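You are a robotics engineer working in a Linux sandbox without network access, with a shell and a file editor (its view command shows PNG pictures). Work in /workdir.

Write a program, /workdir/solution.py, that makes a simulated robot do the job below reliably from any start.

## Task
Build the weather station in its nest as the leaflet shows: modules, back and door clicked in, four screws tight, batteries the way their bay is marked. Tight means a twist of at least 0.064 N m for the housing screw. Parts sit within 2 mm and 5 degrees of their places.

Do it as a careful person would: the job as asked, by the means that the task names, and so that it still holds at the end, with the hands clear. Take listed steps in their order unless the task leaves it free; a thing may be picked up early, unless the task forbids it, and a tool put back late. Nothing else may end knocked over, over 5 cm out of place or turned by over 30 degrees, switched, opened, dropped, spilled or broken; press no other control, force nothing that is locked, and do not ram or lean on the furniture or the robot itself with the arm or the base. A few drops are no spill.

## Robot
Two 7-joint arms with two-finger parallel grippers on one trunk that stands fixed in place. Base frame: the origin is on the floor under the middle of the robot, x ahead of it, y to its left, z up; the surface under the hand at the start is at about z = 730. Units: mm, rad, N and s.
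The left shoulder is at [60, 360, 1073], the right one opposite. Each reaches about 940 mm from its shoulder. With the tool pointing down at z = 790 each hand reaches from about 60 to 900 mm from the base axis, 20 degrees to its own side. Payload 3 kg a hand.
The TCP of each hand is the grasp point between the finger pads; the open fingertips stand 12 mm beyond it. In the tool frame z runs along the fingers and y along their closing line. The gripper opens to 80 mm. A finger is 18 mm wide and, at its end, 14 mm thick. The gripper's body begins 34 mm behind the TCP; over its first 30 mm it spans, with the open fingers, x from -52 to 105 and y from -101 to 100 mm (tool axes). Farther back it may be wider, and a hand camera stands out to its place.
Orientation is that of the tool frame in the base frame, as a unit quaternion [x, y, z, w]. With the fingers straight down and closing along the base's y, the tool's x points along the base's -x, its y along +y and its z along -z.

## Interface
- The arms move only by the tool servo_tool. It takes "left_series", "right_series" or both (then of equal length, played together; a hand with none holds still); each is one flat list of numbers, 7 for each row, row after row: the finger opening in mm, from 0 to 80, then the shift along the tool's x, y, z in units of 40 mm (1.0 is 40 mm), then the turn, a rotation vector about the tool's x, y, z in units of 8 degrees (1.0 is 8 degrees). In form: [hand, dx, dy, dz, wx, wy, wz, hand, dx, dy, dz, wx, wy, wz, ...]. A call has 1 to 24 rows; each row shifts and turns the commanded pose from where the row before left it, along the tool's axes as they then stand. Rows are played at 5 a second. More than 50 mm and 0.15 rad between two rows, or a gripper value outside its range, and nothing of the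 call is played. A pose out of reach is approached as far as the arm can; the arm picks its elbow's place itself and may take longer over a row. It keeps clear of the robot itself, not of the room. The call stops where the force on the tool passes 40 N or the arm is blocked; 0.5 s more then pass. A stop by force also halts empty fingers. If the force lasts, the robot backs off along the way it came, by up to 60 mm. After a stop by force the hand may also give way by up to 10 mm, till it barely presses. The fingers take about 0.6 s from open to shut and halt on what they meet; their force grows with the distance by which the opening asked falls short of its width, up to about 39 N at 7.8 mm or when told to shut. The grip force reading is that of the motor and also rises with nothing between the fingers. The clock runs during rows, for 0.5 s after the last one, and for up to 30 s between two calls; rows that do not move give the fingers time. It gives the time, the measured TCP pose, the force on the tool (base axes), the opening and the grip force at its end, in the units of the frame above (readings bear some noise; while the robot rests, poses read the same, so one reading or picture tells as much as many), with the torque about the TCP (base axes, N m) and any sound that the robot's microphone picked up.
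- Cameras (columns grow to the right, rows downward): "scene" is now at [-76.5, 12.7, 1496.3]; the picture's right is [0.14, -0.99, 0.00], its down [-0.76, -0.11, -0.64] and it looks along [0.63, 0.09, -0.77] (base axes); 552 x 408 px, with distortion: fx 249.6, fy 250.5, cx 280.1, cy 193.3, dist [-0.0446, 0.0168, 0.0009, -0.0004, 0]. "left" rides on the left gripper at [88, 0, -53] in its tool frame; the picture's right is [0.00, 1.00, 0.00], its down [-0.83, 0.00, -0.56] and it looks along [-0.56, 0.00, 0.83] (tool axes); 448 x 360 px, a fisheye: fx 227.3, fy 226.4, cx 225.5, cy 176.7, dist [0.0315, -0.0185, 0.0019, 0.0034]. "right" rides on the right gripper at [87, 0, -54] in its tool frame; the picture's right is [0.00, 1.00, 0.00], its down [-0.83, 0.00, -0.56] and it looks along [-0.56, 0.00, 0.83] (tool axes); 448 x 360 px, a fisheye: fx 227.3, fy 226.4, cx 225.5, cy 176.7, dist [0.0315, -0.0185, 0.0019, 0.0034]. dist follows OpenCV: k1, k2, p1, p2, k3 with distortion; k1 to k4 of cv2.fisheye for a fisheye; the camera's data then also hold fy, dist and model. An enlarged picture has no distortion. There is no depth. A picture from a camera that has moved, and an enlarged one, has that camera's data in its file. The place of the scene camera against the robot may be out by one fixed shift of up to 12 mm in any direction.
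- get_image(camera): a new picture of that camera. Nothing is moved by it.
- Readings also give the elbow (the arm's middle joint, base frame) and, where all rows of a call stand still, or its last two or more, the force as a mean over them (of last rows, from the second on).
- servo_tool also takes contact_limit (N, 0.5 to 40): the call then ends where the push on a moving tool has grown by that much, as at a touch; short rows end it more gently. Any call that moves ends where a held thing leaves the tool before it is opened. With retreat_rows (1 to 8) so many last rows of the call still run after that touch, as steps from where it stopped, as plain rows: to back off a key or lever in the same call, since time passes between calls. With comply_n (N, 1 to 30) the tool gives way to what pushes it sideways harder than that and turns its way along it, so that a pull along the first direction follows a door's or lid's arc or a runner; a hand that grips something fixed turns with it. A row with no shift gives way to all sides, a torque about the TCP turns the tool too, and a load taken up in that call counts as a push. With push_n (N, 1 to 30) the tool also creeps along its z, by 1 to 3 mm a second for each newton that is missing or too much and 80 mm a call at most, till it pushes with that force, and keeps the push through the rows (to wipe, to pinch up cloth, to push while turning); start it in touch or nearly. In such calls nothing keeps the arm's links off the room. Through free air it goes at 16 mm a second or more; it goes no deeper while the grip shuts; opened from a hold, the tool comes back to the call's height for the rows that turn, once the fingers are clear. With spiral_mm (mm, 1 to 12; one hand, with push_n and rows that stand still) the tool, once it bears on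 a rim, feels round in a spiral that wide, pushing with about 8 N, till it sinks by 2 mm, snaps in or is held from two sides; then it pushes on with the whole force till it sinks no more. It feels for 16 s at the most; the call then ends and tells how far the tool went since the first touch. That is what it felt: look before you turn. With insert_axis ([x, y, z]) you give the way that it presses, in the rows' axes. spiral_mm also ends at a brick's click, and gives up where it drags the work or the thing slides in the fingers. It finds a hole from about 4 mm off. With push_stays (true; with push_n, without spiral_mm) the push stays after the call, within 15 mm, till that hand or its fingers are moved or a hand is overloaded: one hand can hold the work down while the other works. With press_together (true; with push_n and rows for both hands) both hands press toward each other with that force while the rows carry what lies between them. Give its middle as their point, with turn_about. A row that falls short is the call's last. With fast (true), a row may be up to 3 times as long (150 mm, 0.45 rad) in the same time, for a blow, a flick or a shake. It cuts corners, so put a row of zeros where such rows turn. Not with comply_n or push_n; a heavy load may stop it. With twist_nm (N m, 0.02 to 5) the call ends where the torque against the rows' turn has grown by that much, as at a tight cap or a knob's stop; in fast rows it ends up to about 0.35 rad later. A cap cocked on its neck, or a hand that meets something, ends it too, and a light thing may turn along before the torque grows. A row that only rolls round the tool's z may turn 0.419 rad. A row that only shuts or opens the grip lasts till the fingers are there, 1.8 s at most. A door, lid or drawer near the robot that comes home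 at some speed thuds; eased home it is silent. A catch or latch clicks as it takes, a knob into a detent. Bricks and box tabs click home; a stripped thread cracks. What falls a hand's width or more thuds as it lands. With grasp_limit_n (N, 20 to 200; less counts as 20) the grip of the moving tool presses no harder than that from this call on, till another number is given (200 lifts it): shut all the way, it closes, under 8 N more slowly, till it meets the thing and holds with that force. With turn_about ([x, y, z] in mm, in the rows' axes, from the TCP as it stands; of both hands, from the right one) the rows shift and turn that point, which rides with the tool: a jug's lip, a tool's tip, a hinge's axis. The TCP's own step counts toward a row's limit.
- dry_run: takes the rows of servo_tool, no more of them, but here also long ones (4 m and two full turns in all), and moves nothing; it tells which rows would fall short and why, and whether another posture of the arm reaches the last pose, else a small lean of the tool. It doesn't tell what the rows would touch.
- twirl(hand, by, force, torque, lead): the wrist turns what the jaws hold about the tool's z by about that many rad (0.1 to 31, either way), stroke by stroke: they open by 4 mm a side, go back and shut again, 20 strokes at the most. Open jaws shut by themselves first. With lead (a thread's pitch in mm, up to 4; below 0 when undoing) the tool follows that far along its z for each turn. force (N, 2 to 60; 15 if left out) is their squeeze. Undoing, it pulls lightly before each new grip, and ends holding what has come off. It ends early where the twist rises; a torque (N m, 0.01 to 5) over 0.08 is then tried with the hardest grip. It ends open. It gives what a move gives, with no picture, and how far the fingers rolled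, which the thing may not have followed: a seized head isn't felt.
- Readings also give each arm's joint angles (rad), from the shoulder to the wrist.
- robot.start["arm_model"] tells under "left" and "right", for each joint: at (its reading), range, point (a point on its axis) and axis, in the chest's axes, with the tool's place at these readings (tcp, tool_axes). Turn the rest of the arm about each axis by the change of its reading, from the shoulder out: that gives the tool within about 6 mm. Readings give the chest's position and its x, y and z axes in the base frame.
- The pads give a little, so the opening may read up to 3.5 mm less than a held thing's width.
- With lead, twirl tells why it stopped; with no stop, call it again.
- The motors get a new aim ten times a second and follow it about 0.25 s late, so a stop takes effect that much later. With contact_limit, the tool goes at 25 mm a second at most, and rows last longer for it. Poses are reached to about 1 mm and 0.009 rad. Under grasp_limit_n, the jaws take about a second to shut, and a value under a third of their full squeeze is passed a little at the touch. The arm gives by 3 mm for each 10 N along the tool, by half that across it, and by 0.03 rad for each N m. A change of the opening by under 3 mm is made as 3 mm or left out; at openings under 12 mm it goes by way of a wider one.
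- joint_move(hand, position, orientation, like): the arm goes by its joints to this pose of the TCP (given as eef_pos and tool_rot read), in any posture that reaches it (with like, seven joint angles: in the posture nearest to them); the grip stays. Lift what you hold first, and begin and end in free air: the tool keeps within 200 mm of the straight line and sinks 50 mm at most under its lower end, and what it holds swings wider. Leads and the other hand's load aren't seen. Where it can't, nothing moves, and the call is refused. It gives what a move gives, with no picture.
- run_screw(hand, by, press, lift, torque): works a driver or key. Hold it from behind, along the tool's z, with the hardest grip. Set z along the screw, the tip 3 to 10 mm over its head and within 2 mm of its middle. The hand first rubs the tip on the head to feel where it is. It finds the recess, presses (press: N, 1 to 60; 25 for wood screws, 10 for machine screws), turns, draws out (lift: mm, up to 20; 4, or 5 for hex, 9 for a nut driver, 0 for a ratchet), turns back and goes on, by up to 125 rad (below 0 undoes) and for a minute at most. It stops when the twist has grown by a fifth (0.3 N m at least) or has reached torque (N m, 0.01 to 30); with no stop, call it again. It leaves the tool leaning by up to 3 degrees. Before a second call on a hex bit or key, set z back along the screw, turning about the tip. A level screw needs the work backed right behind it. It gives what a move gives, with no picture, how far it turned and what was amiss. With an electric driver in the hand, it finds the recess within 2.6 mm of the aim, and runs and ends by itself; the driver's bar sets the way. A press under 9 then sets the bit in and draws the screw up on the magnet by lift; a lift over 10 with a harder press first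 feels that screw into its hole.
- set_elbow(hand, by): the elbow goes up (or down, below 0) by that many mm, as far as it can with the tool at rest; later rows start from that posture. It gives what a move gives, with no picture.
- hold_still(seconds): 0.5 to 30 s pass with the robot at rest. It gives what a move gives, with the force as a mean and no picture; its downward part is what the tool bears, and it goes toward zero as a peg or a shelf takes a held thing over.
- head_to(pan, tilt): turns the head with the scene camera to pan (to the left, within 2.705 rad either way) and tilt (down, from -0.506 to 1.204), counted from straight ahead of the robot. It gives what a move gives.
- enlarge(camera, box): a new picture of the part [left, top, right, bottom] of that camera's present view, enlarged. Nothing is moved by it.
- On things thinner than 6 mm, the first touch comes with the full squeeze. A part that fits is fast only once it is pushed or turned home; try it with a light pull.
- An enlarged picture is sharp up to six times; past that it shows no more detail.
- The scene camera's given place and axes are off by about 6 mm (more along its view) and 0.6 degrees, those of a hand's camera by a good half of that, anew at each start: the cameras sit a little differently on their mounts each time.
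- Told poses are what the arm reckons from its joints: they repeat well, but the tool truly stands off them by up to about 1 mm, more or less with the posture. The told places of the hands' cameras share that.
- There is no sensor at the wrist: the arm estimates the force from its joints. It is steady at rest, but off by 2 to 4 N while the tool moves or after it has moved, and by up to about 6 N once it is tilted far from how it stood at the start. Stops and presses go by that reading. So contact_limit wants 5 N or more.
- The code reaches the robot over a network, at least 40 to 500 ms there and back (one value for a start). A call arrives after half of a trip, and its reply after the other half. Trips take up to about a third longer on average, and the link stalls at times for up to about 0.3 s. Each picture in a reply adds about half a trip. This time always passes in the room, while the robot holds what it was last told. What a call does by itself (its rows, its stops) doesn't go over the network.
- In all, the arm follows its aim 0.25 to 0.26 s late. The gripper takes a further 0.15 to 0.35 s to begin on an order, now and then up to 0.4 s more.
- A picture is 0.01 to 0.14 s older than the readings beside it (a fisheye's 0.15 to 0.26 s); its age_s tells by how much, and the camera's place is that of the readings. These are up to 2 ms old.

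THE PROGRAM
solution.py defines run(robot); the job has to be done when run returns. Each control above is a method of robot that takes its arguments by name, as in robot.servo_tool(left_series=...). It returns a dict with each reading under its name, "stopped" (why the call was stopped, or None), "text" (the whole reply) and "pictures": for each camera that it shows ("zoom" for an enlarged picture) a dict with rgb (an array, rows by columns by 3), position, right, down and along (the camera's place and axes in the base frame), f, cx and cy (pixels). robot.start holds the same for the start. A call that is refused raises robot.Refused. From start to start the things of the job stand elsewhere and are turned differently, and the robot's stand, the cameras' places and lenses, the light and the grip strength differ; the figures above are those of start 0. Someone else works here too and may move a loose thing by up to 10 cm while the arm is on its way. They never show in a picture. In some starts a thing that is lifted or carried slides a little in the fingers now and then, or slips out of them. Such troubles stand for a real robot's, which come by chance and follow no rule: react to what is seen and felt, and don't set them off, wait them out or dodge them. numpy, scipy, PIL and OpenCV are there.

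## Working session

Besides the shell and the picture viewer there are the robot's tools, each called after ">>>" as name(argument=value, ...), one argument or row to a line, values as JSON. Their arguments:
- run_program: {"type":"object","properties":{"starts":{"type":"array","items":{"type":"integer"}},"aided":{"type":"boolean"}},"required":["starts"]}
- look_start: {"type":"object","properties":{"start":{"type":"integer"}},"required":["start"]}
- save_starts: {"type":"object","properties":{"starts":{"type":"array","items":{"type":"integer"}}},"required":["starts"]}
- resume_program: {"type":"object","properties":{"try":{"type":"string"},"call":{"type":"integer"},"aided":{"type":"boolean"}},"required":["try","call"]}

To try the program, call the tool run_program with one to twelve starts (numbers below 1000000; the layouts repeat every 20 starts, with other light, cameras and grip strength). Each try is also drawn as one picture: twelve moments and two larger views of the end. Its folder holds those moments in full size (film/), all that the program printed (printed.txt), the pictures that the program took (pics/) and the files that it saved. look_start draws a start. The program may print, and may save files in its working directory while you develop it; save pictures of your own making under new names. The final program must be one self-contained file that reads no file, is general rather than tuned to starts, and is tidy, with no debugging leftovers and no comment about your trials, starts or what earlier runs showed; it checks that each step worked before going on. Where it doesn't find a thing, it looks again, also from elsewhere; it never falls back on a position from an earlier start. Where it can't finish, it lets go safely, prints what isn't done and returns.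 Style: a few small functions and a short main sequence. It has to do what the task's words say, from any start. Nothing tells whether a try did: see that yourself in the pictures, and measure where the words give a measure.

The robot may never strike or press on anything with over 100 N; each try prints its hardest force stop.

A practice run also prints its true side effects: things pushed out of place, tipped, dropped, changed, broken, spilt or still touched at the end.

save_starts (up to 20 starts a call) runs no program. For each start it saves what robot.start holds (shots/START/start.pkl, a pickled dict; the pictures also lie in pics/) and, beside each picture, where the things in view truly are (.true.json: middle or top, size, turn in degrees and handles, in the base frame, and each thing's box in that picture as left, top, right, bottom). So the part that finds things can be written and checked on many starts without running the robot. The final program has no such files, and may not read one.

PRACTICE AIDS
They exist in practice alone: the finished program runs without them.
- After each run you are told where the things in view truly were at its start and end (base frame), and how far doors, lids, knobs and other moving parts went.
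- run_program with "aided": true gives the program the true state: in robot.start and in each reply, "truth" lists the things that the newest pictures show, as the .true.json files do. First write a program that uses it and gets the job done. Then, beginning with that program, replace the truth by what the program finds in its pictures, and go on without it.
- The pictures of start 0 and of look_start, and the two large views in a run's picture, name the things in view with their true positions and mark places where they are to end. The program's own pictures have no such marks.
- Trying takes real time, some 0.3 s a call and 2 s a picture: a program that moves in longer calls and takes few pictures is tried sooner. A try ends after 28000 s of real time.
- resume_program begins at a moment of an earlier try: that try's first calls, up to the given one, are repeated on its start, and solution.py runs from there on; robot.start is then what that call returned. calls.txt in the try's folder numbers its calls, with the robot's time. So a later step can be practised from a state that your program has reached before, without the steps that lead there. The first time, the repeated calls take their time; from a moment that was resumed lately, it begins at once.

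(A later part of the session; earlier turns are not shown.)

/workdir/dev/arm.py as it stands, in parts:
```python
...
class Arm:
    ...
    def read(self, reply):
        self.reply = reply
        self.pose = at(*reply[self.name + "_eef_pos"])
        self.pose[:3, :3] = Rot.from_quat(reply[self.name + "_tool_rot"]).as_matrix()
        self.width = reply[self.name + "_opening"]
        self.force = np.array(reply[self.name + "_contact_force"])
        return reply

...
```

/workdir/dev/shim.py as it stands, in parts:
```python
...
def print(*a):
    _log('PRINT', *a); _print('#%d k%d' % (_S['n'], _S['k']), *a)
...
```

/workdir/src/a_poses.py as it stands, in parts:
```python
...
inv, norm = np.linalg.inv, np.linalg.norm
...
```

>>> run_program(
  starts=[346,348,349,400,401,402,404,405,411,413,414,417],
  aided=true,
)

```text
start 346: the program ran to its end; ended at 2402 s after 1620 calls; force stops 0; side effects: none; picture: runs/060_start346/film.png
truly, at the start (base frame, mm): display glass middle [516.0, 250.0, 747.0], turned -90.0 degrees; backlight panel middle [600.0, 250.0, 747.0], turned -90.0 degrees; speaker middle [646.0, -362.0, 745.0], turned 107.0 degrees; main board middle [718.0, -295.0, 752.0], turned -90.0 degrees; key block middle [602.0, -357.0, 749.0], turned -32.0 degrees; radio module middle [785.0, -270.0, 743.0], turned 140.0 degrees; pressure module middle [430.0, -394.0, 744.0], turned 147.0 degrees; station back housing middle [718.0, 255.0, 750.0], turned -90.0 degrees; housing screw middle [518.0, 101.0, 750.0], turned -90.0 degrees; housing screw middle [509.0, -146.0, 741.0], turned 136.0 degrees; housing screw middle [535.0, -136.0, 741.0], turned -154.0 degrees; housing screw middle [507.0, -70.0, 741.0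], turned -119.0 degrees; battery door middle [533.0, -260.0, 749.0], turned -90.0 degrees; black and copper battery middle [734.0, -152.0, 745.0], turned -158.0 degrees; black and copper battery middle [577.0, -465.0, 737.0], turned 128.0 degrees; battery cradle middle [523.0, -365.0, 742.0], turned -90.0 degrees
truly, at the end (base frame, mm): display glass middle [619.0, -11.0, 750.0], turned -90.0 degrees; backlight panel middle [619.0, -11.0, 753.0], turned -90.0 degrees; speaker middle [619.0, -123.0, 756.0], turned 57.0 degrees; main board middle [619.0, -29.0, 763.0], turned -90.0 degrees; key block middle [618.0, -28.0, 770.0], turned 90.0 degrees; pressure module middle [619.0, -85.0, 765.0], turned -90.0 degrees; station back housing middle [619.0, -27.0, 768.0], turned -90.0 degrees; housing screw middle [601.0, 79.0, 776.0], turned 105.0 degrees; battery door middle [619.0, 40.0, 781.0], turned -90.0 degrees; black and copper battery middle [610.0, 40.0, 770.0], turned -89.0 degrees; black and copper battery middle [628.0, 40.0, 770.0], turned -90.0 degrees; battery cradle middle [523.0, -365.0, 742.0], turned -90.0 degrees; blue plug middle [674.0, -500.0, 736.0], turned 0.0 degrees; cover rest middle [533.0, -260.0, 742.0], turned -90.0 degrees; spacer middle [684.0, 550.0, 743.0], turned -90.0 degrees; glass rest middle [558.0, 250.0, 742.0], turned -90.0 degrees
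#460 k5 Trying again: the right hand was stopped: stopped in row 7 (right hand): the held thing left the tool; the commanded pose is now the measured one.
#700 k8 Trying again: the fingers have no room at the screw.
#733 k8 Trying again: the fingers have no room at the screw.
#1155 k11 Trying again: the right hand was stopped: injected drop.
#1616 k15 The weather station is built.
#1620 k15 real 2682 s, cpu 170 s, sim 2402 s

start 348: the program ran to its end; ended at 3657 s after 2073 calls; force stops 2, the hardest at 57 N; side effects: none; picture: runs/060_start348/film.png
truly, at the start (base frame, mm): display glass middle [566.0, 200.0, 747.0], turned -90.0 degrees; backlight panel middle [650.0, 200.0, 747.0], turned -90.0 degrees; speaker middle [702.0, -443.0, 745.0], turned -71.0 degrees; main board middle [768.0, -345.0, 752.0], turned -90.0 degrees; key block middle [644.0, -380.0, 749.0], turned -76.0 degrees; radio module middle [799.0, -105.0, 745.0], turned 54.0 degrees; pressure module middle [506.0, -499.0, 737.0], turned 100.0 degrees; station back housing middle [768.0, 205.0, 750.0], turned -90.0 degrees; battery door middle [583.0, -310.0, 749.0], turned -90.0 degrees; black and copper battery middle [509.0, -356.0, 745.0], turned -130.0 degrees; black and copper battery middle [711.0, -389.0, 745.0], turned -88.0 degrees; battery cradle middle [573.0, -415.0, 742.0], turned -90.0 degrees; screw rack middle [568.0, 0.0, 743.0], turned 0.0 degrees; cover rest middle [583.0, -310.0, 742.0], turned -90.0 degrees; cross screwdriver middle [518.0, -160.0, 753.0], turned -90.0 degrees; glass rest middle [608.0, 200.0, 742.0], turned -90.0 degrees
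truly, at the end (base frame, mm): display glass middle [679.0, -63.0, 750.0], turned -88.0 degrees; backlight panel middle [679.0, -63.0, 753.0], turned -88.0 degrees; speaker middle [683.0, -175.0, 756.0], turned -89.0 degrees; main board middle [680.0, -82.0, 763.0], turned -88.0 degrees; key block middle [679.0, -81.0, 770.0], turned -88.0 degrees; radio module middle [680.0, -110.0, 766.0], turned -88.0 degrees; pressure module middle [681.0, -138.0, 765.0], turned 92.0 degrees; station back housing middle [680.0, -79.0, 768.0], turned -88.0 degrees; housing screw middle [659.0, 27.0, 776.0], turned -97.0 degrees; battery door middle [678.0, -12.0, 781.0], turned -88.0 degrees; black and copper battery middle [687.0, -11.0, 770.0], turned -88.0 degrees; black and copper battery middle [669.0, -12.0, 770.0], turned -88.0 degrees; battery cradle middle [573.0, -415.0, 742.0], turned -90.0 degrees; cover rest middle [583.0, -310.0, 742.0], turned -90.0 degrees; blue plug middle [724.0, -550.0, 736.0], turned 0.0 degrees; spacer middle [734.0, 500.0, 743.0], turned -90.0 degrees
#1029 k11 Trying again: the left hand fell short of its aim.
#1144 k12 Trying again: the right hand was stopped: injected drop.
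#1215 k12 Trying again: the screwdriver has slid in the fingers.
#1315 k12 Trying again: the right hand was stopped: injected drop.
#1353 k12 Trying again: the fingers have no room at the screwdriver.
#1391 k12 Trying again: the fingers have no room at the screwdriver.
#1522 k12 Trying again: the left hand was stopped: injected drop.
#1567 k12 Trying again: the right hand was stopped: stopped in row 3 (right hand): the force on the tool passed its limit at 57 N (the readings are from after the stop); the commanded pose is now the measured one.
#1571 k12 Trying again: the right hand was stopped: stopped in row 2 (right hand): the force on the tool changed by as much as was asked; the commanded pose now lies on the row's line, as far along as the tool got.
#1578 k12 Trying again: the right hand was stopped: stopped in row 2 (right hand): the force on the tool passed its limit at 48 N (the readings are from after the stop); the commanded pose is now the measured one.
#1583 k12 Trying again: the right hand was stopped: stopped in row 2 (right hand): the force on the tool changed by as much as was asked; the commanded pose now lies on the row's line, as far along as the tool got.
#1677 k12 Trying again: the station is not where it was.
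#1853 k12 Trying again: the fingers have no room at the battery.
#2069 k15 The weather station is built.
#2073 k15 real 3734 s, cpu 169 s, sim 3657 s

start 349: the program ran to its end; ended at 4330 s after 2071 calls; force stops 1, the hardest at 48 N; side effects: none; picture: runs/060_start349/film.png
truly, at the start (base frame, mm): display glass middle [466.0, 200.0, 747.0], turned -90.0 degrees; backlight panel middle [550.0, 200.0, 747.0], turned -90.0 degrees; speaker middle [590.0, -437.0, 745.0], turned 44.0 degrees; main board middle [668.0, -345.0, 752.0], turned -90.0 degrees; key block middle [573.0, -375.0, 749.0], turned -90.0 degrees; radio module middle [639.0, -243.0, 745.0], turned 51.0 degrees; pressure module middle [702.0, -70.0, 744.0], turned -157.0 degrees; station back housing middle [668.0, 205.0, 750.0], turned -90.0 degrees; housing screw middle [470.0, -82.0, 741.0], turned -68.0 degrees; housing screw middle [479.0, -137.0, 741.0], turned -100.0 degrees; battery door middle [483.0, -310.0, 749.0], turned -90.0 degrees; black and copper battery middle [417.0, -324.0, 745.0], turned 68.0 degrees; black and copper battery middle [411.0, -402.0, 745.0], turned -148.0 degrees; cover rest middle [483.0, -310.0, 742.0], turned -90.0 degrees; battery cradle middle [473.0, -415.0, 742.0], turned -90.0 degrees; glass rest middle [508.0, 200.0, 742.0], turned -90.0 degrees
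truly, at the end (base frame, mm): display glass middle [569.0, -58.0, 750.0], turned -89.0 degrees; backlight panel middle [568.0, -58.0, 753.0], turned -89.0 degrees; speaker middle [570.0, -171.0, 756.0], turned -45.0 degrees; main board middle [569.0, -76.0, 763.0], turned -90.0 degrees; key block middle [570.0, -75.0, 770.0], turned -90.0 degrees; radio module middle [569.0, -104.0, 766.0], turned -88.0 degrees; pressure module middle [570.0, -132.0, 765.0], turned -89.0 degrees; station back housing middle [569.0, -74.0, 768.0], turned -89.0 degrees; housing screw middle [598.0, -169.0, 776.0], turned -39.0 degrees; battery door middle [567.0, -16.0, 783.0], turned -105.0 degrees; black and copper battery middle [559.0, -7.0, 770.0], turned -89.0 degrees; black and copper battery middle [578.0, -7.0, 770.0], turned -89.0 degrees; battery cradle middle [473.0, -415.0, 742.0], turned -90.0 degrees; cover rest middle [483.0, -310.0, 742.0], turned -90.0 degrees; spacer middle [634.0, 500.0, 743.0], turned -90.0 degrees; blue plug middle [624.0, -550.0, 736.0], turned 0.0 degrees
#473 k5 Trying again: the right hand was stopped: injected drop.
#749 k8 Trying again: the fingers have no room at the screw.
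#779 k8 Trying again: the fingers have no room at the screw.
#897 k9 Trying again: the fingers have no room at the screw.
#1054 k10 Trying again: the fingers have no room at the screw.
#1518 k13 Trying again: the right hand was stopped: injected drop.
#1637 k14 Trying again: the right hand was stopped: stopped in row 10 (right hand): the held thing left the tool; the commanded pose is now the measured one.
#1700 k14 Trying again: the fingers have no room at the battery door.
#1779 k14 Trying again: the right hand was stopped: stopped in row 2 (right hand): the force on the tool passed its limit at 48 N (the readings are from after the stop); the commanded pose is now the measured one.
#1840 k14 Trying again: the battery door is no longer where it was.
#1882 k14 Trying again: the battery door is no longer where it was.
#1931 k14 Trying again: the right hand was stopped: stopped in row 2 (right hand): the force on the tool changed by as much as was asked; the commanded pose now lies on the row's line, as far along as the tool got.
#1980 k14 Trying again: the right hand was stopped: stopped in row 2 (right hand): the force on the tool changed by as much as was asked; the commanded pose now lies on the row's line, as far along as the tool got.
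#2070 k14 Stopped, because the battery door lies where no hand can take it. Not done: the batteries and the door.
#2071 k14 real 4147 s, cpu 348 s, sim 4330 s

start 400: the program ran to its end; ended at 3859 s after 2341 calls; force stops 0; side effects: wx driver on the floor; picture: runs/060_start400/film.png
truly, at the start (base frame, mm): display glass middle [466.0, 350.0, 747.0], turned -90.0 degrees; backlight panel middle [550.0, 350.0, 747.0], turned -90.0 degrees; speaker middle [563.0, -278.0, 745.0], turned -109.0 degrees; main board middle [668.0, -195.0, 752.0], turned -90.0 degrees; key block middle [606.0, -220.0, 749.0], turned 24.0 degrees; radio module middle [673.0, -63.0, 745.0], turned -158.0 degrees; pressure module middle [626.0, -79.0, 744.0], turned 35.0 degrees; station back housing middle [668.0, 355.0, 750.0], turned -90.0 degrees; housing screw middle [468.0, 201.0, 750.0], turned -90.0 degrees; housing screw middle [461.0, -21.0, 741.0], turned 53.0 degrees; housing screw middle [472.0, 28.0, 741.0], turned 149.0 degrees; housing screw middle [484.0, -34.0, 741.0], turned 178.0 degrees; battery door middle [483.0, -160.0, 749.0], turned -90.0 degrees; black and copper battery middle [477.0, -90.0, 745.0], turned 124.0 degrees; black and copper battery middle [619.0, -320.0, 745.0], turned 78.0 degrees; screw rack middle [468.0, 150.0, 743.0], turned 0.0 degrees
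truly, at the end (base frame, mm): display glass middle [567.0, 88.0, 750.0], turned -89.0 degrees; backlight panel middle [567.0, 88.0, 753.0], turned -89.0 degrees; speaker middle [569.0, -24.0, 756.0], turned -155.0 degrees; main board middle [568.0, 70.0, 763.0], turned -89.0 degrees; key block middle [567.0, 71.0, 770.0], turned 91.0 degrees; radio module middle [568.0, 42.0, 766.0], turned -89.0 degrees; pressure module middle [568.0, 14.0, 765.0], turned 1.0 degrees; station back housing middle [568.0, 72.0, 768.0], turned -89.0 degrees; housing screw middle [585.0, 179.0, 776.0], turned -82.0 degrees; housing screw middle [541.0, -24.0, 776.0], turned 125.0 degrees; housing screw middle [549.0, 178.0, 776.0], turned -46.0 degrees; battery door middle [567.0, 139.0, 781.0], turned -89.0 degrees; black and copper battery middle [558.0, 139.0, 770.0], turned -90.0 degrees; black and copper battery middle [576.0, 140.0, 771.0], turned -90.0 degrees; glass rest middle [508.0, 350.0, 742.0], turned -90.0 degrees; shield roof middle [645.0, 548.0, 738.0], turned -90.0 degrees
#593 k7 Trying again: the left hand was stopped: stopped in row 4 (left hand): the held thing left the tool; the commanded pose is now the measured one.
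#638 k7 Trying again: the left hand was stopped: injected drop.
#909 k9 Trying again: the left hand was stopped: injected drop.
#1324 k12 Trying again: the left hand was stopped: injected drop.
#1446 k12 Trying again: the right hand was stopped: injected drop.
#2143 k12 The screwdriver is not put back, because no screwdriver is to be found.
#2338 k15 The weather station is built.
#2341 k15 real 4244 s, cpu 521 s, sim 3859 s

start 401: the program ran to its end; ended at 2762 s after 1871 calls; force stops 0; side effects: none; picture: runs/060_start401/film.png
truly, at the start (base frame, mm): display glass middle [516.0, 350.0, 747.0], turned -90.0 degrees; backlight panel middle [600.0, 350.0, 747.0], turned -90.0 degrees; speaker middle [590.0, -265.0, 745.0], turned 125.0 degrees; main board middle [718.0, -195.0, 752.0], turned -90.0 degrees; key block middle [623.0, -225.0, 749.0], turned -90.0 degrees; radio module middle [516.0, -68.0, 745.0], turned 117.0 degrees; pressure module middle [794.0, -195.0, 737.0], turned 163.0 degrees; station back housing middle [718.0, 355.0, 750.0], turned -90.0 degrees; housing screw middle [518.0, 201.0, 750.0], turned -90.0 degrees; housing screw middle [518.0, 167.0, 750.0], turned -90.0 degrees; housing screw middle [533.0, -6.0, 741.0], turned -132.0 degrees; housing screw middle [545.0, 82.0, 741.0], turned 90.0 degrees; battery door middle [533.0, -160.0, 749.0], turned -90.0 degrees; black and copper battery middle [603.0, -329.0, 745.0], turned 155.0 degrees; black and copper battery middle [725.0, -62.0, 745.0], turned 65.0 degrees; glass rest middle [558.0, 350.0, 742.0], turned -90.0 degrees
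truly, at the end (base frame, mm): display glass middle [618.0, 90.0, 750.0], turned -90.0 degrees; backlight panel middle [618.0, 90.0, 753.0], turned -90.0 degrees; speaker middle [618.0, -22.0, 756.0], turned 64.0 degrees; main board middle [618.0, 73.0, 763.0], turned -90.0 degrees; key block middle [619.0, 73.0, 770.0], turned -91.0 degrees; radio module middle [618.0, 45.0, 766.0], turned -90.0 degrees; pressure module middle [618.0, 17.0, 765.0], turned -90.0 degrees; station back housing middle [618.0, 75.0, 768.0], turned -90.0 degrees; housing screw middle [600.0, 181.0, 776.0], turned -70.0 degrees; housing screw middle [646.0, -21.0, 776.0], turned -66.0 degrees; battery door middle [618.0, 142.0, 781.0], turned -90.0 degrees; black and copper battery middle [609.0, 142.0, 771.0], turned -90.0 degrees; black and copper battery middle [627.0, 142.0, 771.0], turned -90.0 degrees; glass rest middle [558.0, 350.0, 742.0], turned -90.0 degrees; battery cradle middle [523.0, -265.0, 742.0], turned -90.0 degrees; shield roof middle [695.0, 548.0, 738.0], turned -90.0 degrees
#965 k10 Trying again: the right hand was stopped: injected drop.
#1296 k12 Trying again: the screwdriver has slid in the fingers.
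#1363 k12 Trying again: the right hand was stopped: injected drop.
#1462 k12 Trying again: the right hand was stopped: injected drop.
#1737 k14 Trying again: the right hand was stopped: stopped in row 11 (right hand): the held thing left the tool; the commanded pose is now the measured one.
#1866 k15 The weather station is built.
#1871 k15 real 3081 s, cpu 176 s, sim 2762 s

start 402: the program ran to its end; ended at 2772 s after 1583 calls; force stops 0; side effects: none; picture: runs/060_start402/film.png
truly, at the start (base frame, mm): display glass middle [416.0, 300.0, 747.0], turned -90.0 degrees; backlight panel middle [500.0, 300.0, 747.0], turned -90.0 degrees; speaker middle [506.0, -340.0, 745.0], turned 28.0 degrees; main board middle [618.0, -245.0, 752.0], turned -90.0 degrees; key block middle [531.0, -260.0, 749.0], turned -80.0 degrees; radio module middle [406.0, -400.0, 741.0], turned 6.0 degrees; pressure module middle [374.0, -392.0, 737.0], turned -179.0 degrees; station back housing middle [670.0, 335.0, 747.0], turned 8.0 degrees; housing screw middle [436.0, -50.0, 741.0], turned 97.0 degrees; housing screw middle [418.0, 117.0, 750.0], turned -90.0 degrees; housing screw middle [442.0, 31.0, 741.0], turned 162.0 degrees; housing screw middle [411.0, -52.0, 741.0], turned -157.0 degrees; battery door middle [433.0, -210.0, 749.0], turned -90.0 degrees; black and copper battery middle [665.0, -108.0, 745.0], turned 3.0 degrees; black and copper battery middle [355.0, -204.0, 745.0], turned -46.0 degrees; battery cradle middle [423.0, -315.0, 742.0], turned -90.0 degrees
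truly, at the end (base frame, mm): display glass middle [517.0, 38.0, 750.0], turned -90.0 degrees; backlight panel middle [517.0, 38.0, 753.0], turned -90.0 degrees; speaker middle [518.0, -74.0, 756.0], turned -31.0 degrees; main board middle [517.0, 20.0, 763.0], turned -90.0 degrees; key block middle [516.0, 20.0, 770.0], turned -90.0 degrees; station back housing middle [517.0, 23.0, 768.0], turned -90.0 degrees; housing screw middle [490.0, -73.0, 776.0], turned 110.0 degrees; housing screw middle [499.0, 129.0, 776.0], turned -87.0 degrees; housing screw middle [546.0, -73.0, 776.0], turned 65.0 degrees; housing screw middle [535.0, 129.0, 776.0], turned 67.0 degrees; battery door middle [517.0, 90.0, 781.0], turned -90.0 degrees; black and copper battery middle [526.0, 90.0, 770.0], turned -89.0 degrees; black and copper battery middle [508.0, 90.0, 770.0], turned -90.0 degrees; battery cradle middle [423.0, -315.0, 742.0], turned -90.0 degrees; blue plug middle [574.0, -450.0, 736.0], turned 0.0 degrees; spacer middle [584.0, 600.0, 743.0], turned -90.0 degrees
#774 k8 Trying again: the screw was not gripped.
#1579 k15 The weather station is built.
#1583 k15 real 2870 s, cpu 121 s, sim 2771 s

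start 404: the program ran to its end; ended at 251 s after 149 calls; force stops 0; side effects: none; picture: runs/060_start404/film.png
truly, at the start (base frame, mm): display glass middle [566.0, 250.0, 747.0], turned -90.0 degrees; backlight panel middle [650.0, 250.0, 747.0], turned -90.0 degrees; speaker middle [673.0, -385.0, 745.0], turned -90.0 degrees; main board middle [768.0, -295.0, 752.0], turned -90.0 degrees; key block middle [644.0, -337.0, 749.0], turned -179.0 degrees; radio module middle [799.0, -1.0, 745.0], turned -24.0 degrees; pressure module middle [781.0, -404.0, 744.0], turned 37.0 degrees; station back housing middle [768.0, 255.0, 750.0], turned -90.0 degrees; housing screw middle [575.0, -119.0, 741.0], turned 160.0 degrees; housing screw middle [556.0, -32.0, 741.0], turned -139.0 degrees; housing screw middle [571.0, -85.0, 741.0], turned 108.0 degrees; housing screw middle [554.0, -55.0, 741.0], turned 147.0 degrees; battery door middle [583.0, -260.0, 749.0], turned -90.0 degrees; black and copper battery middle [706.0, -259.0, 745.0], turned 107.0 degrees; black and copper battery middle [584.0, -423.0, 745.0], turned 148.0 degrees; battery cradle middle [573.0, -365.0, 742.0], turned -90.0 degrees
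truly, at the end (base frame, mm): display glass middle [605.0, 139.0, 753.0], turned -83.0 degrees; backlight panel middle [650.0, 250.0, 747.0], turned -90.0 degrees; speaker middle [673.0, -385.0, 745.0], turned -90.0 degrees; main board middle [768.0, -295.0, 752.0], turned -90.0 degrees; key block middle [644.0, -337.0, 749.0], turned -179.0 degrees; radio module middle [799.0, -1.0, 745.0], turned -24.0 degrees; pressure module middle [781.0, -404.0, 744.0], turned 37.0 degrees; station back housing middle [768.0, 255.0, 750.0], turned -90.0 degrees; housing screw middle [575.0, -119.0, 741.0], turned 160.0 degrees; housing screw middle [556.0, -32.0, 741.0], turned -139.0 degrees; housing screw middle [571.0, -85.0, 741.0], turned 108.0 degrees; housing screw middle [554.0, -55.0, 741.0], turned 147.0 degrees; battery door middle [583.0, -260.0, 749.0], turned -90.0 degrees; black and copper battery middle [706.0, -259.0, 745.0], turned 107.0 degrees; black and copper battery middle [584.0, -423.0, 745.0], turned 148.0 degrees; battery cradle middle [573.0, -365.0, 742.0], turned -90.0 degrees
#137 k0 Trying again: the left hand was stopped: injected drop.
#148 k0 Stopped, because the display glass lies where no hand can take it. Not done: the inner parts and the back; the screws; the batteries and the door.
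#149 k0 real 249 s, cpu 19 s, sim 251 s

start 405: the program ran to its end; ended at 4200 s after 2809 calls; force stops 0; side effects: none; picture: runs/060_start405/film.png
truly, at the start (base frame, mm): display glass middle [566.0, 200.0, 747.0], turned -90.0 degrees; backlight panel middle [650.0, 200.0, 747.0], turned -90.0 degrees; speaker middle [701.0, -419.0, 745.0], turned 100.0 degrees; main board middle [768.0, -345.0, 752.0], turned -90.0 degrees; key block middle [673.0, -375.0, 749.0], turned -90.0 degrees; radio module middle [806.0, -80.0, 745.0], turned -81.0 degrees; pressure module middle [630.0, -497.0, 736.0], turned -70.0 degrees; station back housing middle [830.0, 264.0, 748.0], turned 176.0 degrees; housing screw middle [568.0, 51.0, 750.0], turned -90.0 degrees; housing screw middle [558.0, -146.0, 741.0], turned 116.0 degrees; housing screw middle [564.0, -108.0, 741.0], turned 177.0 degrees; housing screw middle [592.0, -4.0, 741.0], turned -112.0 degrees; battery door middle [583.0, -310.0, 749.0], turned -90.0 degrees; black and copper battery middle [633.0, -320.0, 745.0], turned -115.0 degrees; black and copper battery middle [524.0, -315.0, 745.0], turned 122.0 degrees; station front housing middle [668.0, -75.0, 761.0], turned -90.0 degrees
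truly, at the end (base frame, mm): display glass middle [670.0, -63.0, 750.0], turned -90.0 degrees; backlight panel middle [670.0, -63.0, 753.0], turned -90.0 degrees; speaker middle [669.0, -175.0, 756.0], turned 46.0 degrees; main board middle [669.0, -81.0, 763.0], turned -90.0 degrees; key block middle [670.0, -80.0, 770.0], turned -89.0 degrees; radio module middle [669.0, -109.0, 766.0], turned -90.0 degrees; pressure module middle [669.0, -137.0, 765.0], turned -90.0 degrees; station back housing middle [669.0, -78.0, 768.0], turned -90.0 degrees; housing screw middle [651.0, 28.0, 776.0], turned -41.0 degrees; housing screw middle [642.0, -174.0, 776.0], turned 51.0 degrees; housing screw middle [698.0, -174.0, 776.0], turned 117.0 degrees; housing screw middle [687.0, 28.0, 776.0], turned -53.0 degrees; battery door middle [669.0, -11.0, 781.0], turned -90.0 degrees; black and copper battery middle [678.0, -11.0, 770.0], turned -90.0 degrees; black and copper battery middle [660.0, -11.0, 770.0], turned -91.0 degrees; battery cradle middle [573.0, -415.0, 742.0], turned -90.0 degrees
#763 k8 Trying again: the screw was not gripped.
#837 k8 Trying again: the right hand was stopped: injected drop.
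#998 k9 Trying again: the fingers have no room at the screw.
#1114 k10 Trying again: the fingers have no room at the screw.
#1139 k10 Trying again: the fingers have no room at the screw.
#1169 k10 Trying again: the fingers have no room at the screw.
#1194 k10 Trying again: the fingers have no room at the screw.
#1221 k10 Trying again: the fingers have no room at the screw.
#1246 k10 Trying again: the fingers have no room at the screw.
#1276 k10 Trying again: the fingers have no room at the screw.
#1734 k12 Trying again: the right hand was stopped: injected drop.
#1856 k12 Trying again: the left hand was stopped: injected drop.
#1942 k12 Trying again: the screwdriver was not gripped.
#2563 k12 The screwdriver is not put back, because no screwdriver is to be found.
#2806 k15 The weather station is built.
#2809 k15 real 4644 s, cpu 552 s, sim 4200 s

start 411: the program ran to its end; ended at 6021 s after 2375 calls; force stops 1, the hardest at 40 N; side effects: wx driver on the floor; picture: runs/060_start411/film.png
truly, at the start (base frame, mm): display glass middle [516.0, 350.0, 747.0], turned -90.0 degrees; backlight panel middle [600.0, 350.0, 747.0], turned -90.0 degrees; speaker middle [561.0, -217.0, 745.0], turned 8.0 degrees; main board middle [718.0, -195.0, 752.0], turned -90.0 degrees; key block middle [642.0, -266.0, 749.0], turned -128.0 degrees; radio module middle [443.0, -173.0, 745.0], turned 69.0 degrees; pressure module middle [531.0, -105.0, 744.0], turned -27.0 degrees; station back housing middle [718.0, 355.0, 750.0], turned -90.0 degrees; housing screw middle [535.0, 17.0, 741.0], turned -150.0 degrees; housing screw middle [517.0, 52.0, 741.0], turned 174.0 degrees; battery door middle [533.0, -160.0, 749.0], turned -90.0 degrees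; black and copper battery middle [554.0, -348.0, 742.0], turned 61.0 degrees; black and copper battery middle [700.0, -307.0, 745.0], turned 67.0 degrees; cover rest middle [533.0, -160.0, 742.0], turned -90.0 degrees; battery cradle middle [523.0, -265.0, 742.0], turned -90.0 degrees; glass rest middle [558.0, 350.0, 742.0], turned -90.0 degrees
truly, at the end (base frame, mm): display glass middle [617.0, 91.0, 750.0], turned -90.0 degrees; backlight panel middle [617.0, 91.0, 753.0], turned -90.0 degrees; speaker middle [617.0, -21.0, 756.0], turned -44.0 degrees; main board middle [617.0, 73.0, 763.0], turned -90.0 degrees; key block middle [617.0, 73.0, 770.0], turned -90.0 degrees; radio module middle [617.0, 45.0, 766.0], turned -90.0 degrees; pressure module middle [617.0, 17.0, 765.0], turned 1.0 degrees; station back housing middle [618.0, 75.0, 768.0], turned -90.0 degrees; housing screw middle [599.0, 181.0, 776.0], turned -71.0 degrees; housing screw middle [590.0, -21.0, 776.0], turned 115.0 degrees; battery door middle [533.0, -160.0, 749.0], turned -90.0 degrees; black and copper battery middle [564.0, -354.0, 741.0], turned 60.0 degrees; black and copper battery middle [700.0, -307.0, 745.0], turned 67.0 degrees; glass rest middle [558.0, 350.0, 742.0], turned -90.0 degrees; battery cradle middle [523.0, -265.0, 742.0], turned -90.0 degrees; shield roof middle [695.0, 548.0, 738.0], turned -90.0 degrees
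#1029 k9 Trying again: the fingers have no room at the screw.
#1462 k12 Trying again: the right hand was stopped: injected drop.
#1775 k12 Trying again: the left hand was stopped: stopped in row 10 (left hand): the force on the tool passed its limit at 40 N (the readings are from after the stop); the commanded pose is now the measured one.
#2376 k12 dev cap
#2376 k12 real 5345 s, cpu 646 s, sim 6021 s

start 413: the program ran to its end; ended at 6003 s after 2170 calls; force stops 1, the hardest at 40 N; side effects: wx driver on the floor; picture: runs/060_start413/film.png
truly, at the start (base frame, mm): display glass middle [466.0, 400.0, 747.0], turned -90.0 degrees; backlight panel middle [550.0, 400.0, 747.0], turned -90.0 degrees; speaker middle [564.0, -251.0, 745.0], turned 79.0 degrees; main board middle [668.0, -145.0, 752.0], turned -90.0 degrees; key block middle [547.0, -175.0, 749.0], turned 135.0 degrees; radio module middle [519.0, -297.0, 742.0], turned 132.0 degrees; pressure module middle [396.0, -207.0, 744.0], turned 173.0 degrees; station back housing middle [668.0, 405.0, 750.0], turned -90.0 degrees; housing screw middle [468.0, 251.0, 750.0], turned -90.0 degrees; housing screw middle [484.0, 103.0, 741.0], turned -123.0 degrees; housing screw middle [477.0, 59.0, 741.0], turned -79.0 degrees; housing screw middle [468.0, 149.0, 750.0], turned -90.0 degrees; battery door middle [483.0, -110.0, 749.0], turned -90.0 degrees; black and copper battery middle [415.0, -147.0, 745.0], turned 102.0 degrees; black and copper battery middle [594.0, -126.0, 745.0], turned 161.0 degrees; circuit board rest middle [668.0, -145.0, 742.0], turned -90.0 degrees
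truly, at the end (base frame, mm): display glass middle [568.0, 140.0, 750.0], turned -90.0 degrees; backlight panel middle [568.0, 140.0, 753.0], turned -90.0 degrees; speaker middle [568.0, 28.0, 756.0], turned 16.0 degrees; main board middle [568.0, 122.0, 763.0], turned -90.0 degrees; key block middle [569.0, 124.0, 770.0], turned 90.0 degrees; radio module middle [569.0, 94.0, 766.0], turned -90.0 degrees; pressure module middle [569.0, 66.0, 765.0], turned -179.0 degrees; station back housing middle [568.0, 125.0, 768.0], turned -90.0 degrees; housing screw middle [586.0, 231.0, 777.0], turned 54.0 degrees; housing screw middle [541.0, 29.0, 776.0], turned -68.0 degrees; housing screw middle [597.0, 29.0, 776.0], turned 115.0 degrees; battery door middle [483.0, -110.0, 749.0], turned -90.0 degrees; black and copper battery middle [415.0, -147.0, 745.0], turned 102.0 degrees; black and copper battery middle [597.0, -121.0, 745.0], turned 161.0 degrees; glass rest middle [508.0, 400.0, 742.0], turned -90.0 degrees; assembly nest middle [569.0, 125.0, 746.0], turned -90.0 degrees
#745 k8 Trying again: the left hand was stopped: injected drop.
#867 k9 Trying again: the left hand was stopped: injected drop.
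#1249 k12 Trying again: a screw does not come tight.
#1272 k12 Trying again: the right hand was stopped: injected drop.
#1354 k12 Trying again: the screwdriver has slid in the fingers.
#1438 k12 Trying again: the screwdriver has slipped out.
#1622 k12 Trying again: the left hand was stopped: stopped in row 10 (left hand): the force on the tool passed its limit at 40 N (the readings are from after the stop); the commanded pose is now the measured one.
#2171 k12 dev cap
#2171 k12 real 5504 s, cpu 527 s, sim 6002 s

start 414: the program ran to its end; ended at 6004 s after 3370 calls; force stops 0; side effects: none; picture: runs/060_start414/film.png
truly, at the start (base frame, mm): display glass middle [466.0, 300.0, 747.0], turned -90.0 degrees; backlight panel middle [550.0, 300.0, 747.0], turned -90.0 degrees; speaker middle [573.0, -335.0, 745.0], turned -90.0 degrees; main board middle [668.0, -245.0, 752.0], turned -90.0 degrees; key block middle [573.0, -275.0, 749.0], turned -90.0 degrees; radio module middle [471.0, -149.0, 745.0], turned -119.0 degrees; pressure module middle [403.0, -221.0, 744.0], turned -116.0 degrees; station back housing middle [668.0, 305.0, 750.0], turned -90.0 degrees; housing screw middle [468.0, 151.0, 750.0], turned -90.0 degrees; housing screw middle [460.0, -3.0, 741.0], turned -171.0 degrees; battery door middle [483.0, -210.0, 749.0], turned -90.0 degrees; black and copper battery middle [370.0, -275.0, 745.0], turned 85.0 degrees; black and copper battery middle [403.0, -361.0, 745.0], turned -13.0 degrees; glass rest middle [508.0, 300.0, 742.0], turned -90.0 degrees; battery cradle middle [473.0, -315.0, 742.0], turned -90.0 degrees; cover rest middle [483.0, -210.0, 742.0], turned -90.0 degrees
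truly, at the end (base frame, mm): display glass middle [569.0, 40.0, 750.0], turned -90.0 degrees; backlight panel middle [569.0, 40.0, 753.0], turned -90.0 degrees; speaker middle [568.0, -72.0, 756.0], turned -138.0 degrees; main board middle [568.0, 22.0, 763.0], turned -90.0 degrees; key block middle [568.0, 23.0, 770.0], turned -90.0 degrees; radio module middle [568.0, -6.0, 766.0], turned -90.0 degrees; pressure module middle [568.0, -34.0, 765.0], turned -89.0 degrees; station back housing middle [568.0, 25.0, 768.0], turned -90.0 degrees; housing screw middle [551.0, 131.0, 777.0], turned -74.0 degrees; housing screw middle [596.0, -71.0, 777.0], turned -62.0 degrees; housing screw middle [540.0, -71.0, 777.0], turned 78.0 degrees; battery door middle [483.0, -210.0, 749.0], turned -90.0 degrees; black and copper battery middle [370.0, -275.0, 745.0], turned 85.0 degrees; black and copper battery middle [403.0, -361.0, 745.0], turned -13.0 degrees; station front housing middle [568.0, 25.0, 761.0], turned -90.0 degrees; assembly nest middle [569.0, 25.0, 746.0], turned -90.0 degrees
#1136 k12 Trying again: the left hand was stopped: injected drop.
#1504 k12 Trying again: the screwdriver was not gripped.
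#1789 k12 Trying again: the screwdriver was not gripped.
#2058 k12 Trying again: the screwdriver was not gripped.
#2352 k12 Trying again: the screwdriver was not gripped.
#2512 k12 Trying again: the screwdriver was not gripped.
#2595 k12 Trying again: the screwdriver was not gripped.
#2704 k12 Trying again: the screwdriver was not gripped.
#2989 k12 Trying again: the screwdriver was not gripped.
#3274 k12 Trying again: the screwdriver was not gripped.
#3366 k12 Trying again: the screwdriver was not gripped.
#3371 k12 dev cap
#3371 k12 real 5912 s, cpu 1264 s, sim 6004 s

start 417: the program ran to its end; ended at 2359 s after 1568 calls; force stops 0; side effects: none; picture: runs/060_start417/film.png
truly, at the start (base frame, mm): display glass middle [516.0, 400.0, 747.0], turned -90.0 degrees; backlight panel middle [600.0, 400.0, 747.0], turned -90.0 degrees; speaker middle [623.0, -235.0, 745.0], turned -90.0 degrees; main board middle [718.0, -145.0, 752.0], turned -90.0 degrees; key block middle [603.0, -191.0, 749.0], turned -126.0 degrees; radio module middle [724.0, 158.0, 745.0], turned 54.0 degrees; pressure module middle [547.0, -29.0, 744.0], turned -121.0 degrees; station back housing middle [718.0, 405.0, 750.0], turned -90.0 degrees; battery door middle [533.0, -110.0, 749.0], turned -90.0 degrees; black and copper battery middle [466.0, -246.0, 745.0], turned 132.0 degrees; black and copper battery middle [465.0, -142.0, 745.0], turned 108.0 degrees; cover rest middle [533.0, -110.0, 742.0], turned -90.0 degrees; battery cradle middle [523.0, -215.0, 742.0], turned -90.0 degrees; cross screwdriver middle [468.0, 40.0, 753.0], turned -90.0 degrees; screw rack middle [518.0, 200.0, 743.0], turned 0.0 degrees; circuit board rest middle [718.0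, -145.0, 742.0], turned -90.0 degrees
truly, at the end (base frame, mm): display glass middle [619.0, 138.0, 750.0], turned -89.0 degrees; backlight panel middle [619.0, 138.0, 753.0], turned -89.0 degrees; speaker middle [620.0, 26.0, 756.0], turned -154.0 degrees; main board middle [619.0, 121.0, 763.0], turned -89.0 degrees; key block middle [619.0, 122.0, 770.0], turned -89.0 degrees; radio module middle [619.0, 93.0, 766.0], turned -89.0 degrees; pressure module middle [620.0, 65.0, 765.0], turned -90.0 degrees; station back housing middle [619.0, 123.0, 768.0], turned -89.0 degrees; housing screw middle [600.0, 229.0, 776.0], turned -94.0 degrees; housing screw middle [636.0, 229.0, 776.0], turned 168.0 degrees; battery door middle [618.0, 190.0, 781.0], turned -89.0 degrees; black and copper battery middle [609.0, 190.0, 771.0], turned -89.0 degrees; black and copper battery middle [627.0, 190.0, 771.0], turned -89.0 degrees; glass rest middle [558.0, 400.0, 742.0], turned -90.0 degrees; shield roof middle [695.0, 598.0, 738.0], turned -90.0 degrees; battery cradle middle [523.0, -215.0, 742.0], turned -90.0 degrees
#1181 k12 Trying again: the screwdriver has slid in the fingers.
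#1565 k15 The weather station is built.
#1568 k15 real 2603 s, cpu 115 s, sim 2359 s
```

```bash
cd /workdir; cat dev/lg.sh; for s in 348 400 401 405 411 413 414; do echo "== $s"; grep -h "INJECTED\|left the tool\|PRINT" runs/060_start$s/log.txt | grep -v "Trying again: the .* hand was stopped: inj" | cut -c1-150 | tail -12; done
```

```text
#!/bin/bash
# lg.sh RUN FROM TO : log lines between two call numbers
grep -v "try q\|head matches" /workdir/runs/$1/log.txt | sed 's/ state .*//' | awk -v a=${2:-0} -v b=${3:-99999} '{n=substr($1,2)+0; if(n>=a&&n<=b)print}' | cut -c1-${4:-200}
== 348
#1315 1989s INJECTED DROP screwdriver [608.3, 71.5, 988.3]
#1353 2049s PRINT Trying again: the fingers have no room at the screwdriver.
#1391 2105s PRINT Trying again: the fingers have no room at the screwdriver.
#1522 2389s INJECTED DROP screwdriver [583.2, 27.8, 969.8]
#1567 2467s PRINT Trying again: the right hand was stopped: stopped in row 3 (right hand): the force on the tool passed its limit at 57 N (the reading
#1571 2478s PRINT Trying again: the right hand was stopped: stopped in row 2 (right hand): the force on the tool changed by as much as was asked; the 
#1578 2493s PRINT Trying again: the right hand was stopped: stopped in row 2 (right hand): the force on the tool passed its limit at 48 N (the reading
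#1583 2507s PRINT Trying again: the right hand was stopped: stopped in row 2 (right hand): the force on the tool changed by as much as was asked; the 
#1677 2901s PRINT Trying again: the station is not where it was.
#1853 3374s PRINT Trying again: the fingers have no room at the battery.
#2069 3648s PRINT The weather station is built.
#2073 3657s PRINT real 3734 s, cpu 169 s, sim 3657 s
== 400
#593 744s     servo_tool left  [667.6, 365.4, 815.1] F [0.9, 0.0, -0.3] T [0.09, 0.1, 0.04] stopped in row 4 (left hand): the held thing left the tool
#593 744s PRINT Trying again: the left hand was stopped: stopped in row 4 (left hand): the held thing left the tool; the commanded pose is now the mea
#638 806s INJECTED DROP back [581.1, 125.2, 815.5]
#909 1245s INJECTED DROP screw [469.2, 24.2, 930.5]
#1324 2009s INJECTED DROP screwdriver [648.2, -54.2, 989.5]
#1446 2364s INJECTED DROP screwdriver [468.3, 15.8, 808.0]
#2143 3599s PRINT The screwdriver is not put back, because no screwdriver is to be found.
#2338 3853s PRINT The weather station is built.
#2341 3859s PRINT real 4244 s, cpu 521 s, sim 3859 s
== 401
#965 1221s INJECTED DROP screw [520.2, -7.7, 929.7]
#1296 1951s PRINT Trying again: the screwdriver has slid in the fingers.
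#1363 2036s INJECTED DROP screwdriver [517.3, 13.3, 929.3]
#1462 2251s INJECTED DROP screwdriver [517.3, 1.2, 924.8]
#1737 2592s     servo_tool right  [592.8, -149.6, 805.9] F [-2.3, -0.4, -2.9] T [0.21, -0.07, 0.01] stopped in row 11 (right hand): the held thing lef
#1737 2592s PRINT Trying again: the right hand was stopped: stopped in row 11 (right hand): the held thing left the tool; the commanded pose is now th
#1866 2751s PRINT The weather station is built.
#1871 2762s PRINT real 3081 s, cpu 176 s, sim 2762 s
== 405
#1139 1453s PRINT Trying again: the fingers have no room at the screw.
#1169 1499s PRINT Trying again: the fingers have no room at the screw.
#1194 1533s PRINT Trying again: the fingers have no room at the screw.
#1221 1569s PRINT Trying again: the fingers have no room at the screw.
#1246 1601s PRINT Trying again: the fingers have no room at the screw.
#1276 1646s PRINT Trying again: the fingers have no room at the screw.
#1734 2575s INJECTED DROP screwdriver [578.5, -96.9, 971.5]
#1856 2804s INJECTED DROP screwdriver [568.9, -68.6, 923.8]
#1942 2936s PRINT Trying again: the screwdriver was not gripped.
#2563 3924s PRINT The screwdriver is not put back, because no screwdriver is to be found.
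#2806 4193s PRINT The weather station is built.
#2809 4200s PRINT real 4644 s, cpu 552 s, sim 4200 s
== 411
#1029 1616s PRINT Trying again: the fingers have no room at the screw.
#1462 2584s INJECTED DROP screwdriver [516.8, 14.4, 844.6]
#1775 3182s PRINT Trying again: the left hand was stopped: stopped in row 10 (left hand): the force on the tool passed its limit at 40 N (the readings
#2376 6021s PRINT dev cap
#2376 6021s PRINT real 5345 s, cpu 646 s, sim 6021 s
== 413
#745 1184s INJECTED DROP screw [541.8, 29.2, 816.3]
#867 1427s INJECTED DROP screw [570.6, -198.7, 804.7]
#1249 2568s PRINT Trying again: a screw does not come tight.
#1272 2608s INJECTED DROP screwdriver [470.5, 51.7, 921.5]
#1354 2866s PRINT Trying again: the screwdriver has slid in the fingers.
#1438 3028s PRINT Trying again: the screwdriver has slipped out.
#1622 3416s PRINT Trying again: the left hand was stopped: stopped in row 10 (left hand): the force on the tool passed its limit at 40 N (the readings
#2171 6002s PRINT dev cap
#2171 6002s PRINT real 5504 s, cpu 527 s, sim 6002 s
== 414
#1504 2506s PRINT Trying again: the screwdriver was not gripped.
#1789 3051s PRINT Trying again: the screwdriver was not gripped.
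#2058 3559s PRINT Trying again: the screwdriver was not gripped.
#2352 4135s PRINT Trying again: the screwdriver was not gripped.
#2512 4433s PRINT Trying again: the screwdriver was not gripped.
#2595 4575s PRINT Trying again: the screwdriver was not gripped.
#2704 4766s PRINT Trying again: the screwdriver was not gripped.
#2989 5301s PRINT Trying again: the screwdriver was not gripped.
#3274 5830s PRINT Trying again: the screwdriver was not gripped.
#3366 5992s PRINT Trying again: the screwdriver was not gripped.
#3371 6004s PRINT dev cap
#3371 6004s PRINT real 5912 s, cpu 1264 s, sim 6004 s
```

```bash
cd /workdir && dev/lg.sh 060_start404 100 150 190
```

```text
#103 170s   identify left GLASS s0.40 q0.87 [565.4 250.1 745.9] lean[-0.1  0.2] yaw-0.0 TRUE d=[-0.6  0.1  0.4] yaw-90.0 tilt0
#111 183s   fit locate FRONT q0.79 moved [0.1 0.  0. ] [0. 0. 0.] [667.5 -24.8 745. ] lean[0.1 0. ] yaw0.0 TRUE d=[-0.5  0.2  1.5] yaw-90.0 tilt0
#111 183s  TAKE display glass fit left pitch 0 placer left twist 32 stretch 444 open 53
#120 195s   fit take GLASS q0.90 moved [-0.   0.   0.1] [-0.3 -0.9  0.1] [565.4 250.1 745.9] lean[-0.4 -0.7] yaw0.1 TRUE d=[-0.6  0.1  0.4] yaw-90.0 tilt0
#132 212s   lower left left -0.7 err [-0.   0.3 -0.7] [0.1 0.1 0.1] [565.4 245.7 757.7] lean[0.1 0.1] yaw-90 F [-1.0, 1.9, 0.0]
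#133 214s   gripped left display glass fit w 42.4 slip [-0.2  0.  -0.7] [-0.  -0.4  0. ]
#135 216s   fit check_load GLASS q0.89 moved [0.4 0.1 0.4] [-0.1  0.  -0.3]
#135 216s     slip [ 0.2  0.1 -0.3] [-0.1 -0.4 -0.3] w 42.4 TRUE d=[-0.1  0.2 -0.1] yaw-90.0 tilt0
#137 216s INJECTED DROP display glass [653.9, 23.0, 804.9]
#137 221s PRINT Trying again: the left hand was stopped: injected drop.
#138 222s MOUNT 0 display glass
#140 225s   hand matches 0.23[606. 141.] 0.15[704.  24.] 0.15[711.  28.] 0.13[711. -82.]
#148 242s   identify left GLASS s0.07 q0.04 [612.6 148.2 766. ] lean[0. 0.] yaw144.0 TRUE d=[ 7.6  9.2 14.5] yaw-83.0 tilt25
#148 242s   identify left GLASS s0.23 q0.83 [605.2 138.6 751.5] lean[  4.8 -25.8] yaw6.6 TRUE d=[-0.4 -0.5 -0.1] yaw-83.0 tilt25
#148 242s PRINT Stopped, because the display glass lies where no hand can take it. Not done: the inner parts and the back; the screws; the batteries and the door.
#149 251s PRINT real 249 s, cpu 19 s, sim 251 s
```

```bash
cd /workdir && cat > dev/slips.py <<'E'
import glob,re,sys,numpy as np
tot=0;runs=0;ev=[]
from collections import Counter
G=Counter();D=Counter()
for f in sorted(glob.glob('/workdir/runs/0[4-9]*/log.txt')):
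    L=open(f).read().split('\n'); last={}; low={}; n=0
    if not any('MOUNT 0 ' in l for l in L): continue
    runs+=1
    for i,l in enumerate(L):
        m=re.match(r'#(\d+) (\d+)s +lower (\w+) .*\] \[(.*?)\] lean',l)
        if m: low[m[3]]=np.array(m[4].split(),float)
        m=re.match(r'#(\d+) (\d+)s +gripped (\w+) (.*) (fit|pass|shift) w',l)
        if m: last[m[3]]=(int(m[1]),int(m[2]),m[4],m[5],low.get(m[3])); G[m[4]]+=1
        m=re.match(r'#(\d+) (\d+)s +servo_tool (\w+) +\S* ?\[(.*?)\].*row (\d+).*left the tool',l)
        if m and m[3] in last:
            g=last[m[3]]; p=np.array(eval(m[4])); n+=1; D[g[2]]+=1
            print(f.split('/')[3],m[1],g[2],g[3],'dt',int(m[2])-g[1],'calls',int(m[1])-g[0],'row',m[5],'z',p[2],'dxy %.0f'%np.linalg.norm((p-g[4])[:2]))
        m=re.match(r'#(\d+) (\d+)s PRINT Trying again: the (.*) has slipped out',l)
        if m: print(f.split('/')[3],m[1],m[3],'SLIPPED OUT'); D[m[3]]+=1
print(runs,G,D)
E
python3 dev/slips.py
```

```text
044_start0 160 display glass fit dt 96 calls 79 row 2 z 772.7 dxy 280
051_start204 450 radio module fit dt 30 calls 16 row 13 z 868.6 dxy 248
051_start213 448 radio module fit dt 1 calls 1 row 4 z 811.7 dxy 1
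052_start203 959 screw fit dt 50 calls 37 row 14 z 828.2 dxy 36
052_start217 130 display glass fit dt 4 calls 3 row 6 z 805.5 dxy 203
052_start219 1055 screw fit dt 423 calls 89 row 2 z 984.1 dxy 67
052_start219 1512 screwdriver pass dt 1 calls 1 row 4 z 808.8 dxy 1
057_start301 131 display glass fit dt 3 calls 3 row 6 z 805.3 dxy 193
057_start310 129 display glass fit dt 1 calls 1 row 4 z 806.3 dxy 0
058_start322 1301 screw fit dt 1 calls 1 row 2 z 802.8 dxy 1
058_start331 209 backlight fit dt 2 calls 1 row 4 z 805.5 dxy 0
058_start331 1334 screwdriver pass dt 16 calls 6 row 15 z 808.5 dxy 57
059_start334 535 radio module SLIPPED OUT
059_start342 136 display glass fit dt 4 calls 3 row 9 z 806.6 dxy 263
059_start342 178 display glass fit dt 1 calls 1 row 2 z 824.9 dxy 1
059_start342 384 backlight fit dt 1 calls 1 row 4 z 806.2 dxy 0
059_start342 833 pressure module pass dt 1 calls 1 row 4 z 807.5 dxy 0
059_start346 272 speaker fit dt 3 calls 3 row 7 z 813.6 dxy 243
059_start346 864 speaker pass dt 38 calls 23 row 5 z 898.2 dxy 226
059_start349 210 backlight fit dt 4 calls 3 row 9 z 806.1 dxy 261
059_start349 436 main board fit dt 4 calls 3 row 6 z 807.7 dxy 146
059_start349 1427 screwdriver fit dt 262 calls 50 row 13 z 970.5 dxy 499
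059_start351 208 backlight fit dt 1 calls 1 row 4 z 805.4 dxy 0
059_start351 1397 battery fit dt 1 calls 1 row 4 z 810.0 dxy 1
059_start351 1448 battery fit dt 1 calls 1 row 4 z 810.3 dxy 1
060_start346 460 radio module shift dt 3 calls 3 row 7 z 813.8 dxy 151
060_start349 1637 battery door fit dt 5 calls 3 row 10 z 809.1 dxy 313
060_start400 593 back fit dt 1 calls 1 row 4 z 815.1 dxy 0
060_start401 1737 battery door shift dt 4 calls 3 row 11 z 805.9 dxy 60
060_start413 1438 screwdriver SLIPPED OUT
78 Counter({'screw': 422, 'screwdriver': 228, 'radio module': 101, 'battery': 91, 'pressure module': 87, 'key block': 86, 'display glass': 72, 'speaker': 71, 'backlight': 68, 'main board': 61, 'back': 57, 'battery door': 38}) Counter({'display glass': 6, 'radio module': 4, 'screwdriver': 4, 'backlight': 4, 'screw': 3, 'speaker': 2, 'battery': 2, 'battery door': 2, 'pressure module': 1, 'main board': 1, 'back': 1})
```

```bash
cd /workdir && dev/lg.sh 060_start411 1740 1790 230; echo; dev/lg.sh 060_start413 1590 1630 230; grep -n "^ *177[0-6] " runs/060_start411/calls.txt | cut -c1-200
```

```text
#1747 3123s   identify right DRIVER s0.06 q0.07 [ 367.4 -160.4  740. ] lean[ 4.5 83.8] yaw90.9 
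#1755 3136s   identify right DRIVER s0.06 q0.01 [580.8  -4.6 688.8] lean[ 66.4 -18.7] yaw-6.9 
#1758 3148s   hand matches 0.10[820. 127.] 0.09[882.  28.] 0.09[848.  84.] 0.07[886. 136.]
#1766 3161s   identify left DRIVER s0.10 q0.03 [802.   40.2 791.6] lean[-99.1  11.5] yaw170.0 
#1774 3176s   identify left DRIVER s0.09 q0.08 [969.7   4.9 702.7] lean[-10.  -66.2] yaw-95.7 
#1775 3182s     servo_tool left  [807.6, 128.7, 824.1] F [1.1, 0.9, -0.2] T [-0.05, 0.06, -0.03] stops so far: 1, the hardest at 40 N | stopped in row 10 (left hand): the force on the tool passed its limit at 40 N (the readings ar
#1775 3182s PRINT Trying again: the left hand was stopped: stopped in row 10 (left hand): the force on the tool passed its limit at 40 N (the readings are from after the stop); the commanded pose is now the measured one.
#1788 3248s   hand matches 0.11[ 769. -153.] 0.09[ 835. -110.] 0.07[ 881. -130.] 0.06[ 782. -115.]

#1594 3350s   identify right DRIVER s0.10 q0.01 [417.3 -57.5 772.6] lean[-32.4  80.2] yaw112.0 
#1602 3365s   identify right DRIVER s0.10 q0.07 [456.5 -28.  701.9] lean[-24.1  60.8] yaw118.2 
#1604 3371s   hand matches 0.06[608.  27.] 0.05[745. -62.] 0.05[ 558. -118.] 0.04[622. -15.]
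#1607 3381s   hand matches 0.08[515. 237.] 0.07[374. 430.] 0.07[525. 233.] 0.06[497. 224.]
#1615 3395s   identify left DRIVER s0.07 q0.06 [437.8 282.3 731.9] lean[41.3 71.3] yaw62.3 
#1615 3395s   identify left DRIVER s0.08 q0.06 [431.9 284.3 756.4] lean[43.  75.5] yaw60.3 
#1617 3405s   hand matches 0.09[800. 322.] 0.08[800. 224.] 0.07[720. 304.] 0.05[594. 224.]
#1622 3416s     servo_tool left  [802.0, 327.0, 828.4] F [0.3, -2.1, 0.3] T [-0.08, -0.1, -0.13] stops so far: 1, the hardest at 40 N | stopped in row 10 (left hand): the force on the tool passed its limit at 40 N (the readings ar
#1622 3416s PRINT Trying again: the left hand was stopped: stopped in row 10 (left hand): the force on the tool passed its limit at 40 N (the readings are from after the stop); the commanded pose is now the measured one.
#1624 3444s     joint_move left  [379.7, 520.0, 948.1] F [0.3, -2.4, -0.3] T [0.08, -0.11, 0.16] stops so far: 1, the hardest at 40 N
1770:1770 3170.9 s enlarge
1771:1771 3173.9 s servo_tool
1772:1772 3174.2 s enlarge
1773:1773 3175.9 s servo_tool
1774:1774 3176.2 s enlarge
1775:1775 3182.0 s servo_tool
1776:1776 3212.8 s servo_tool
```

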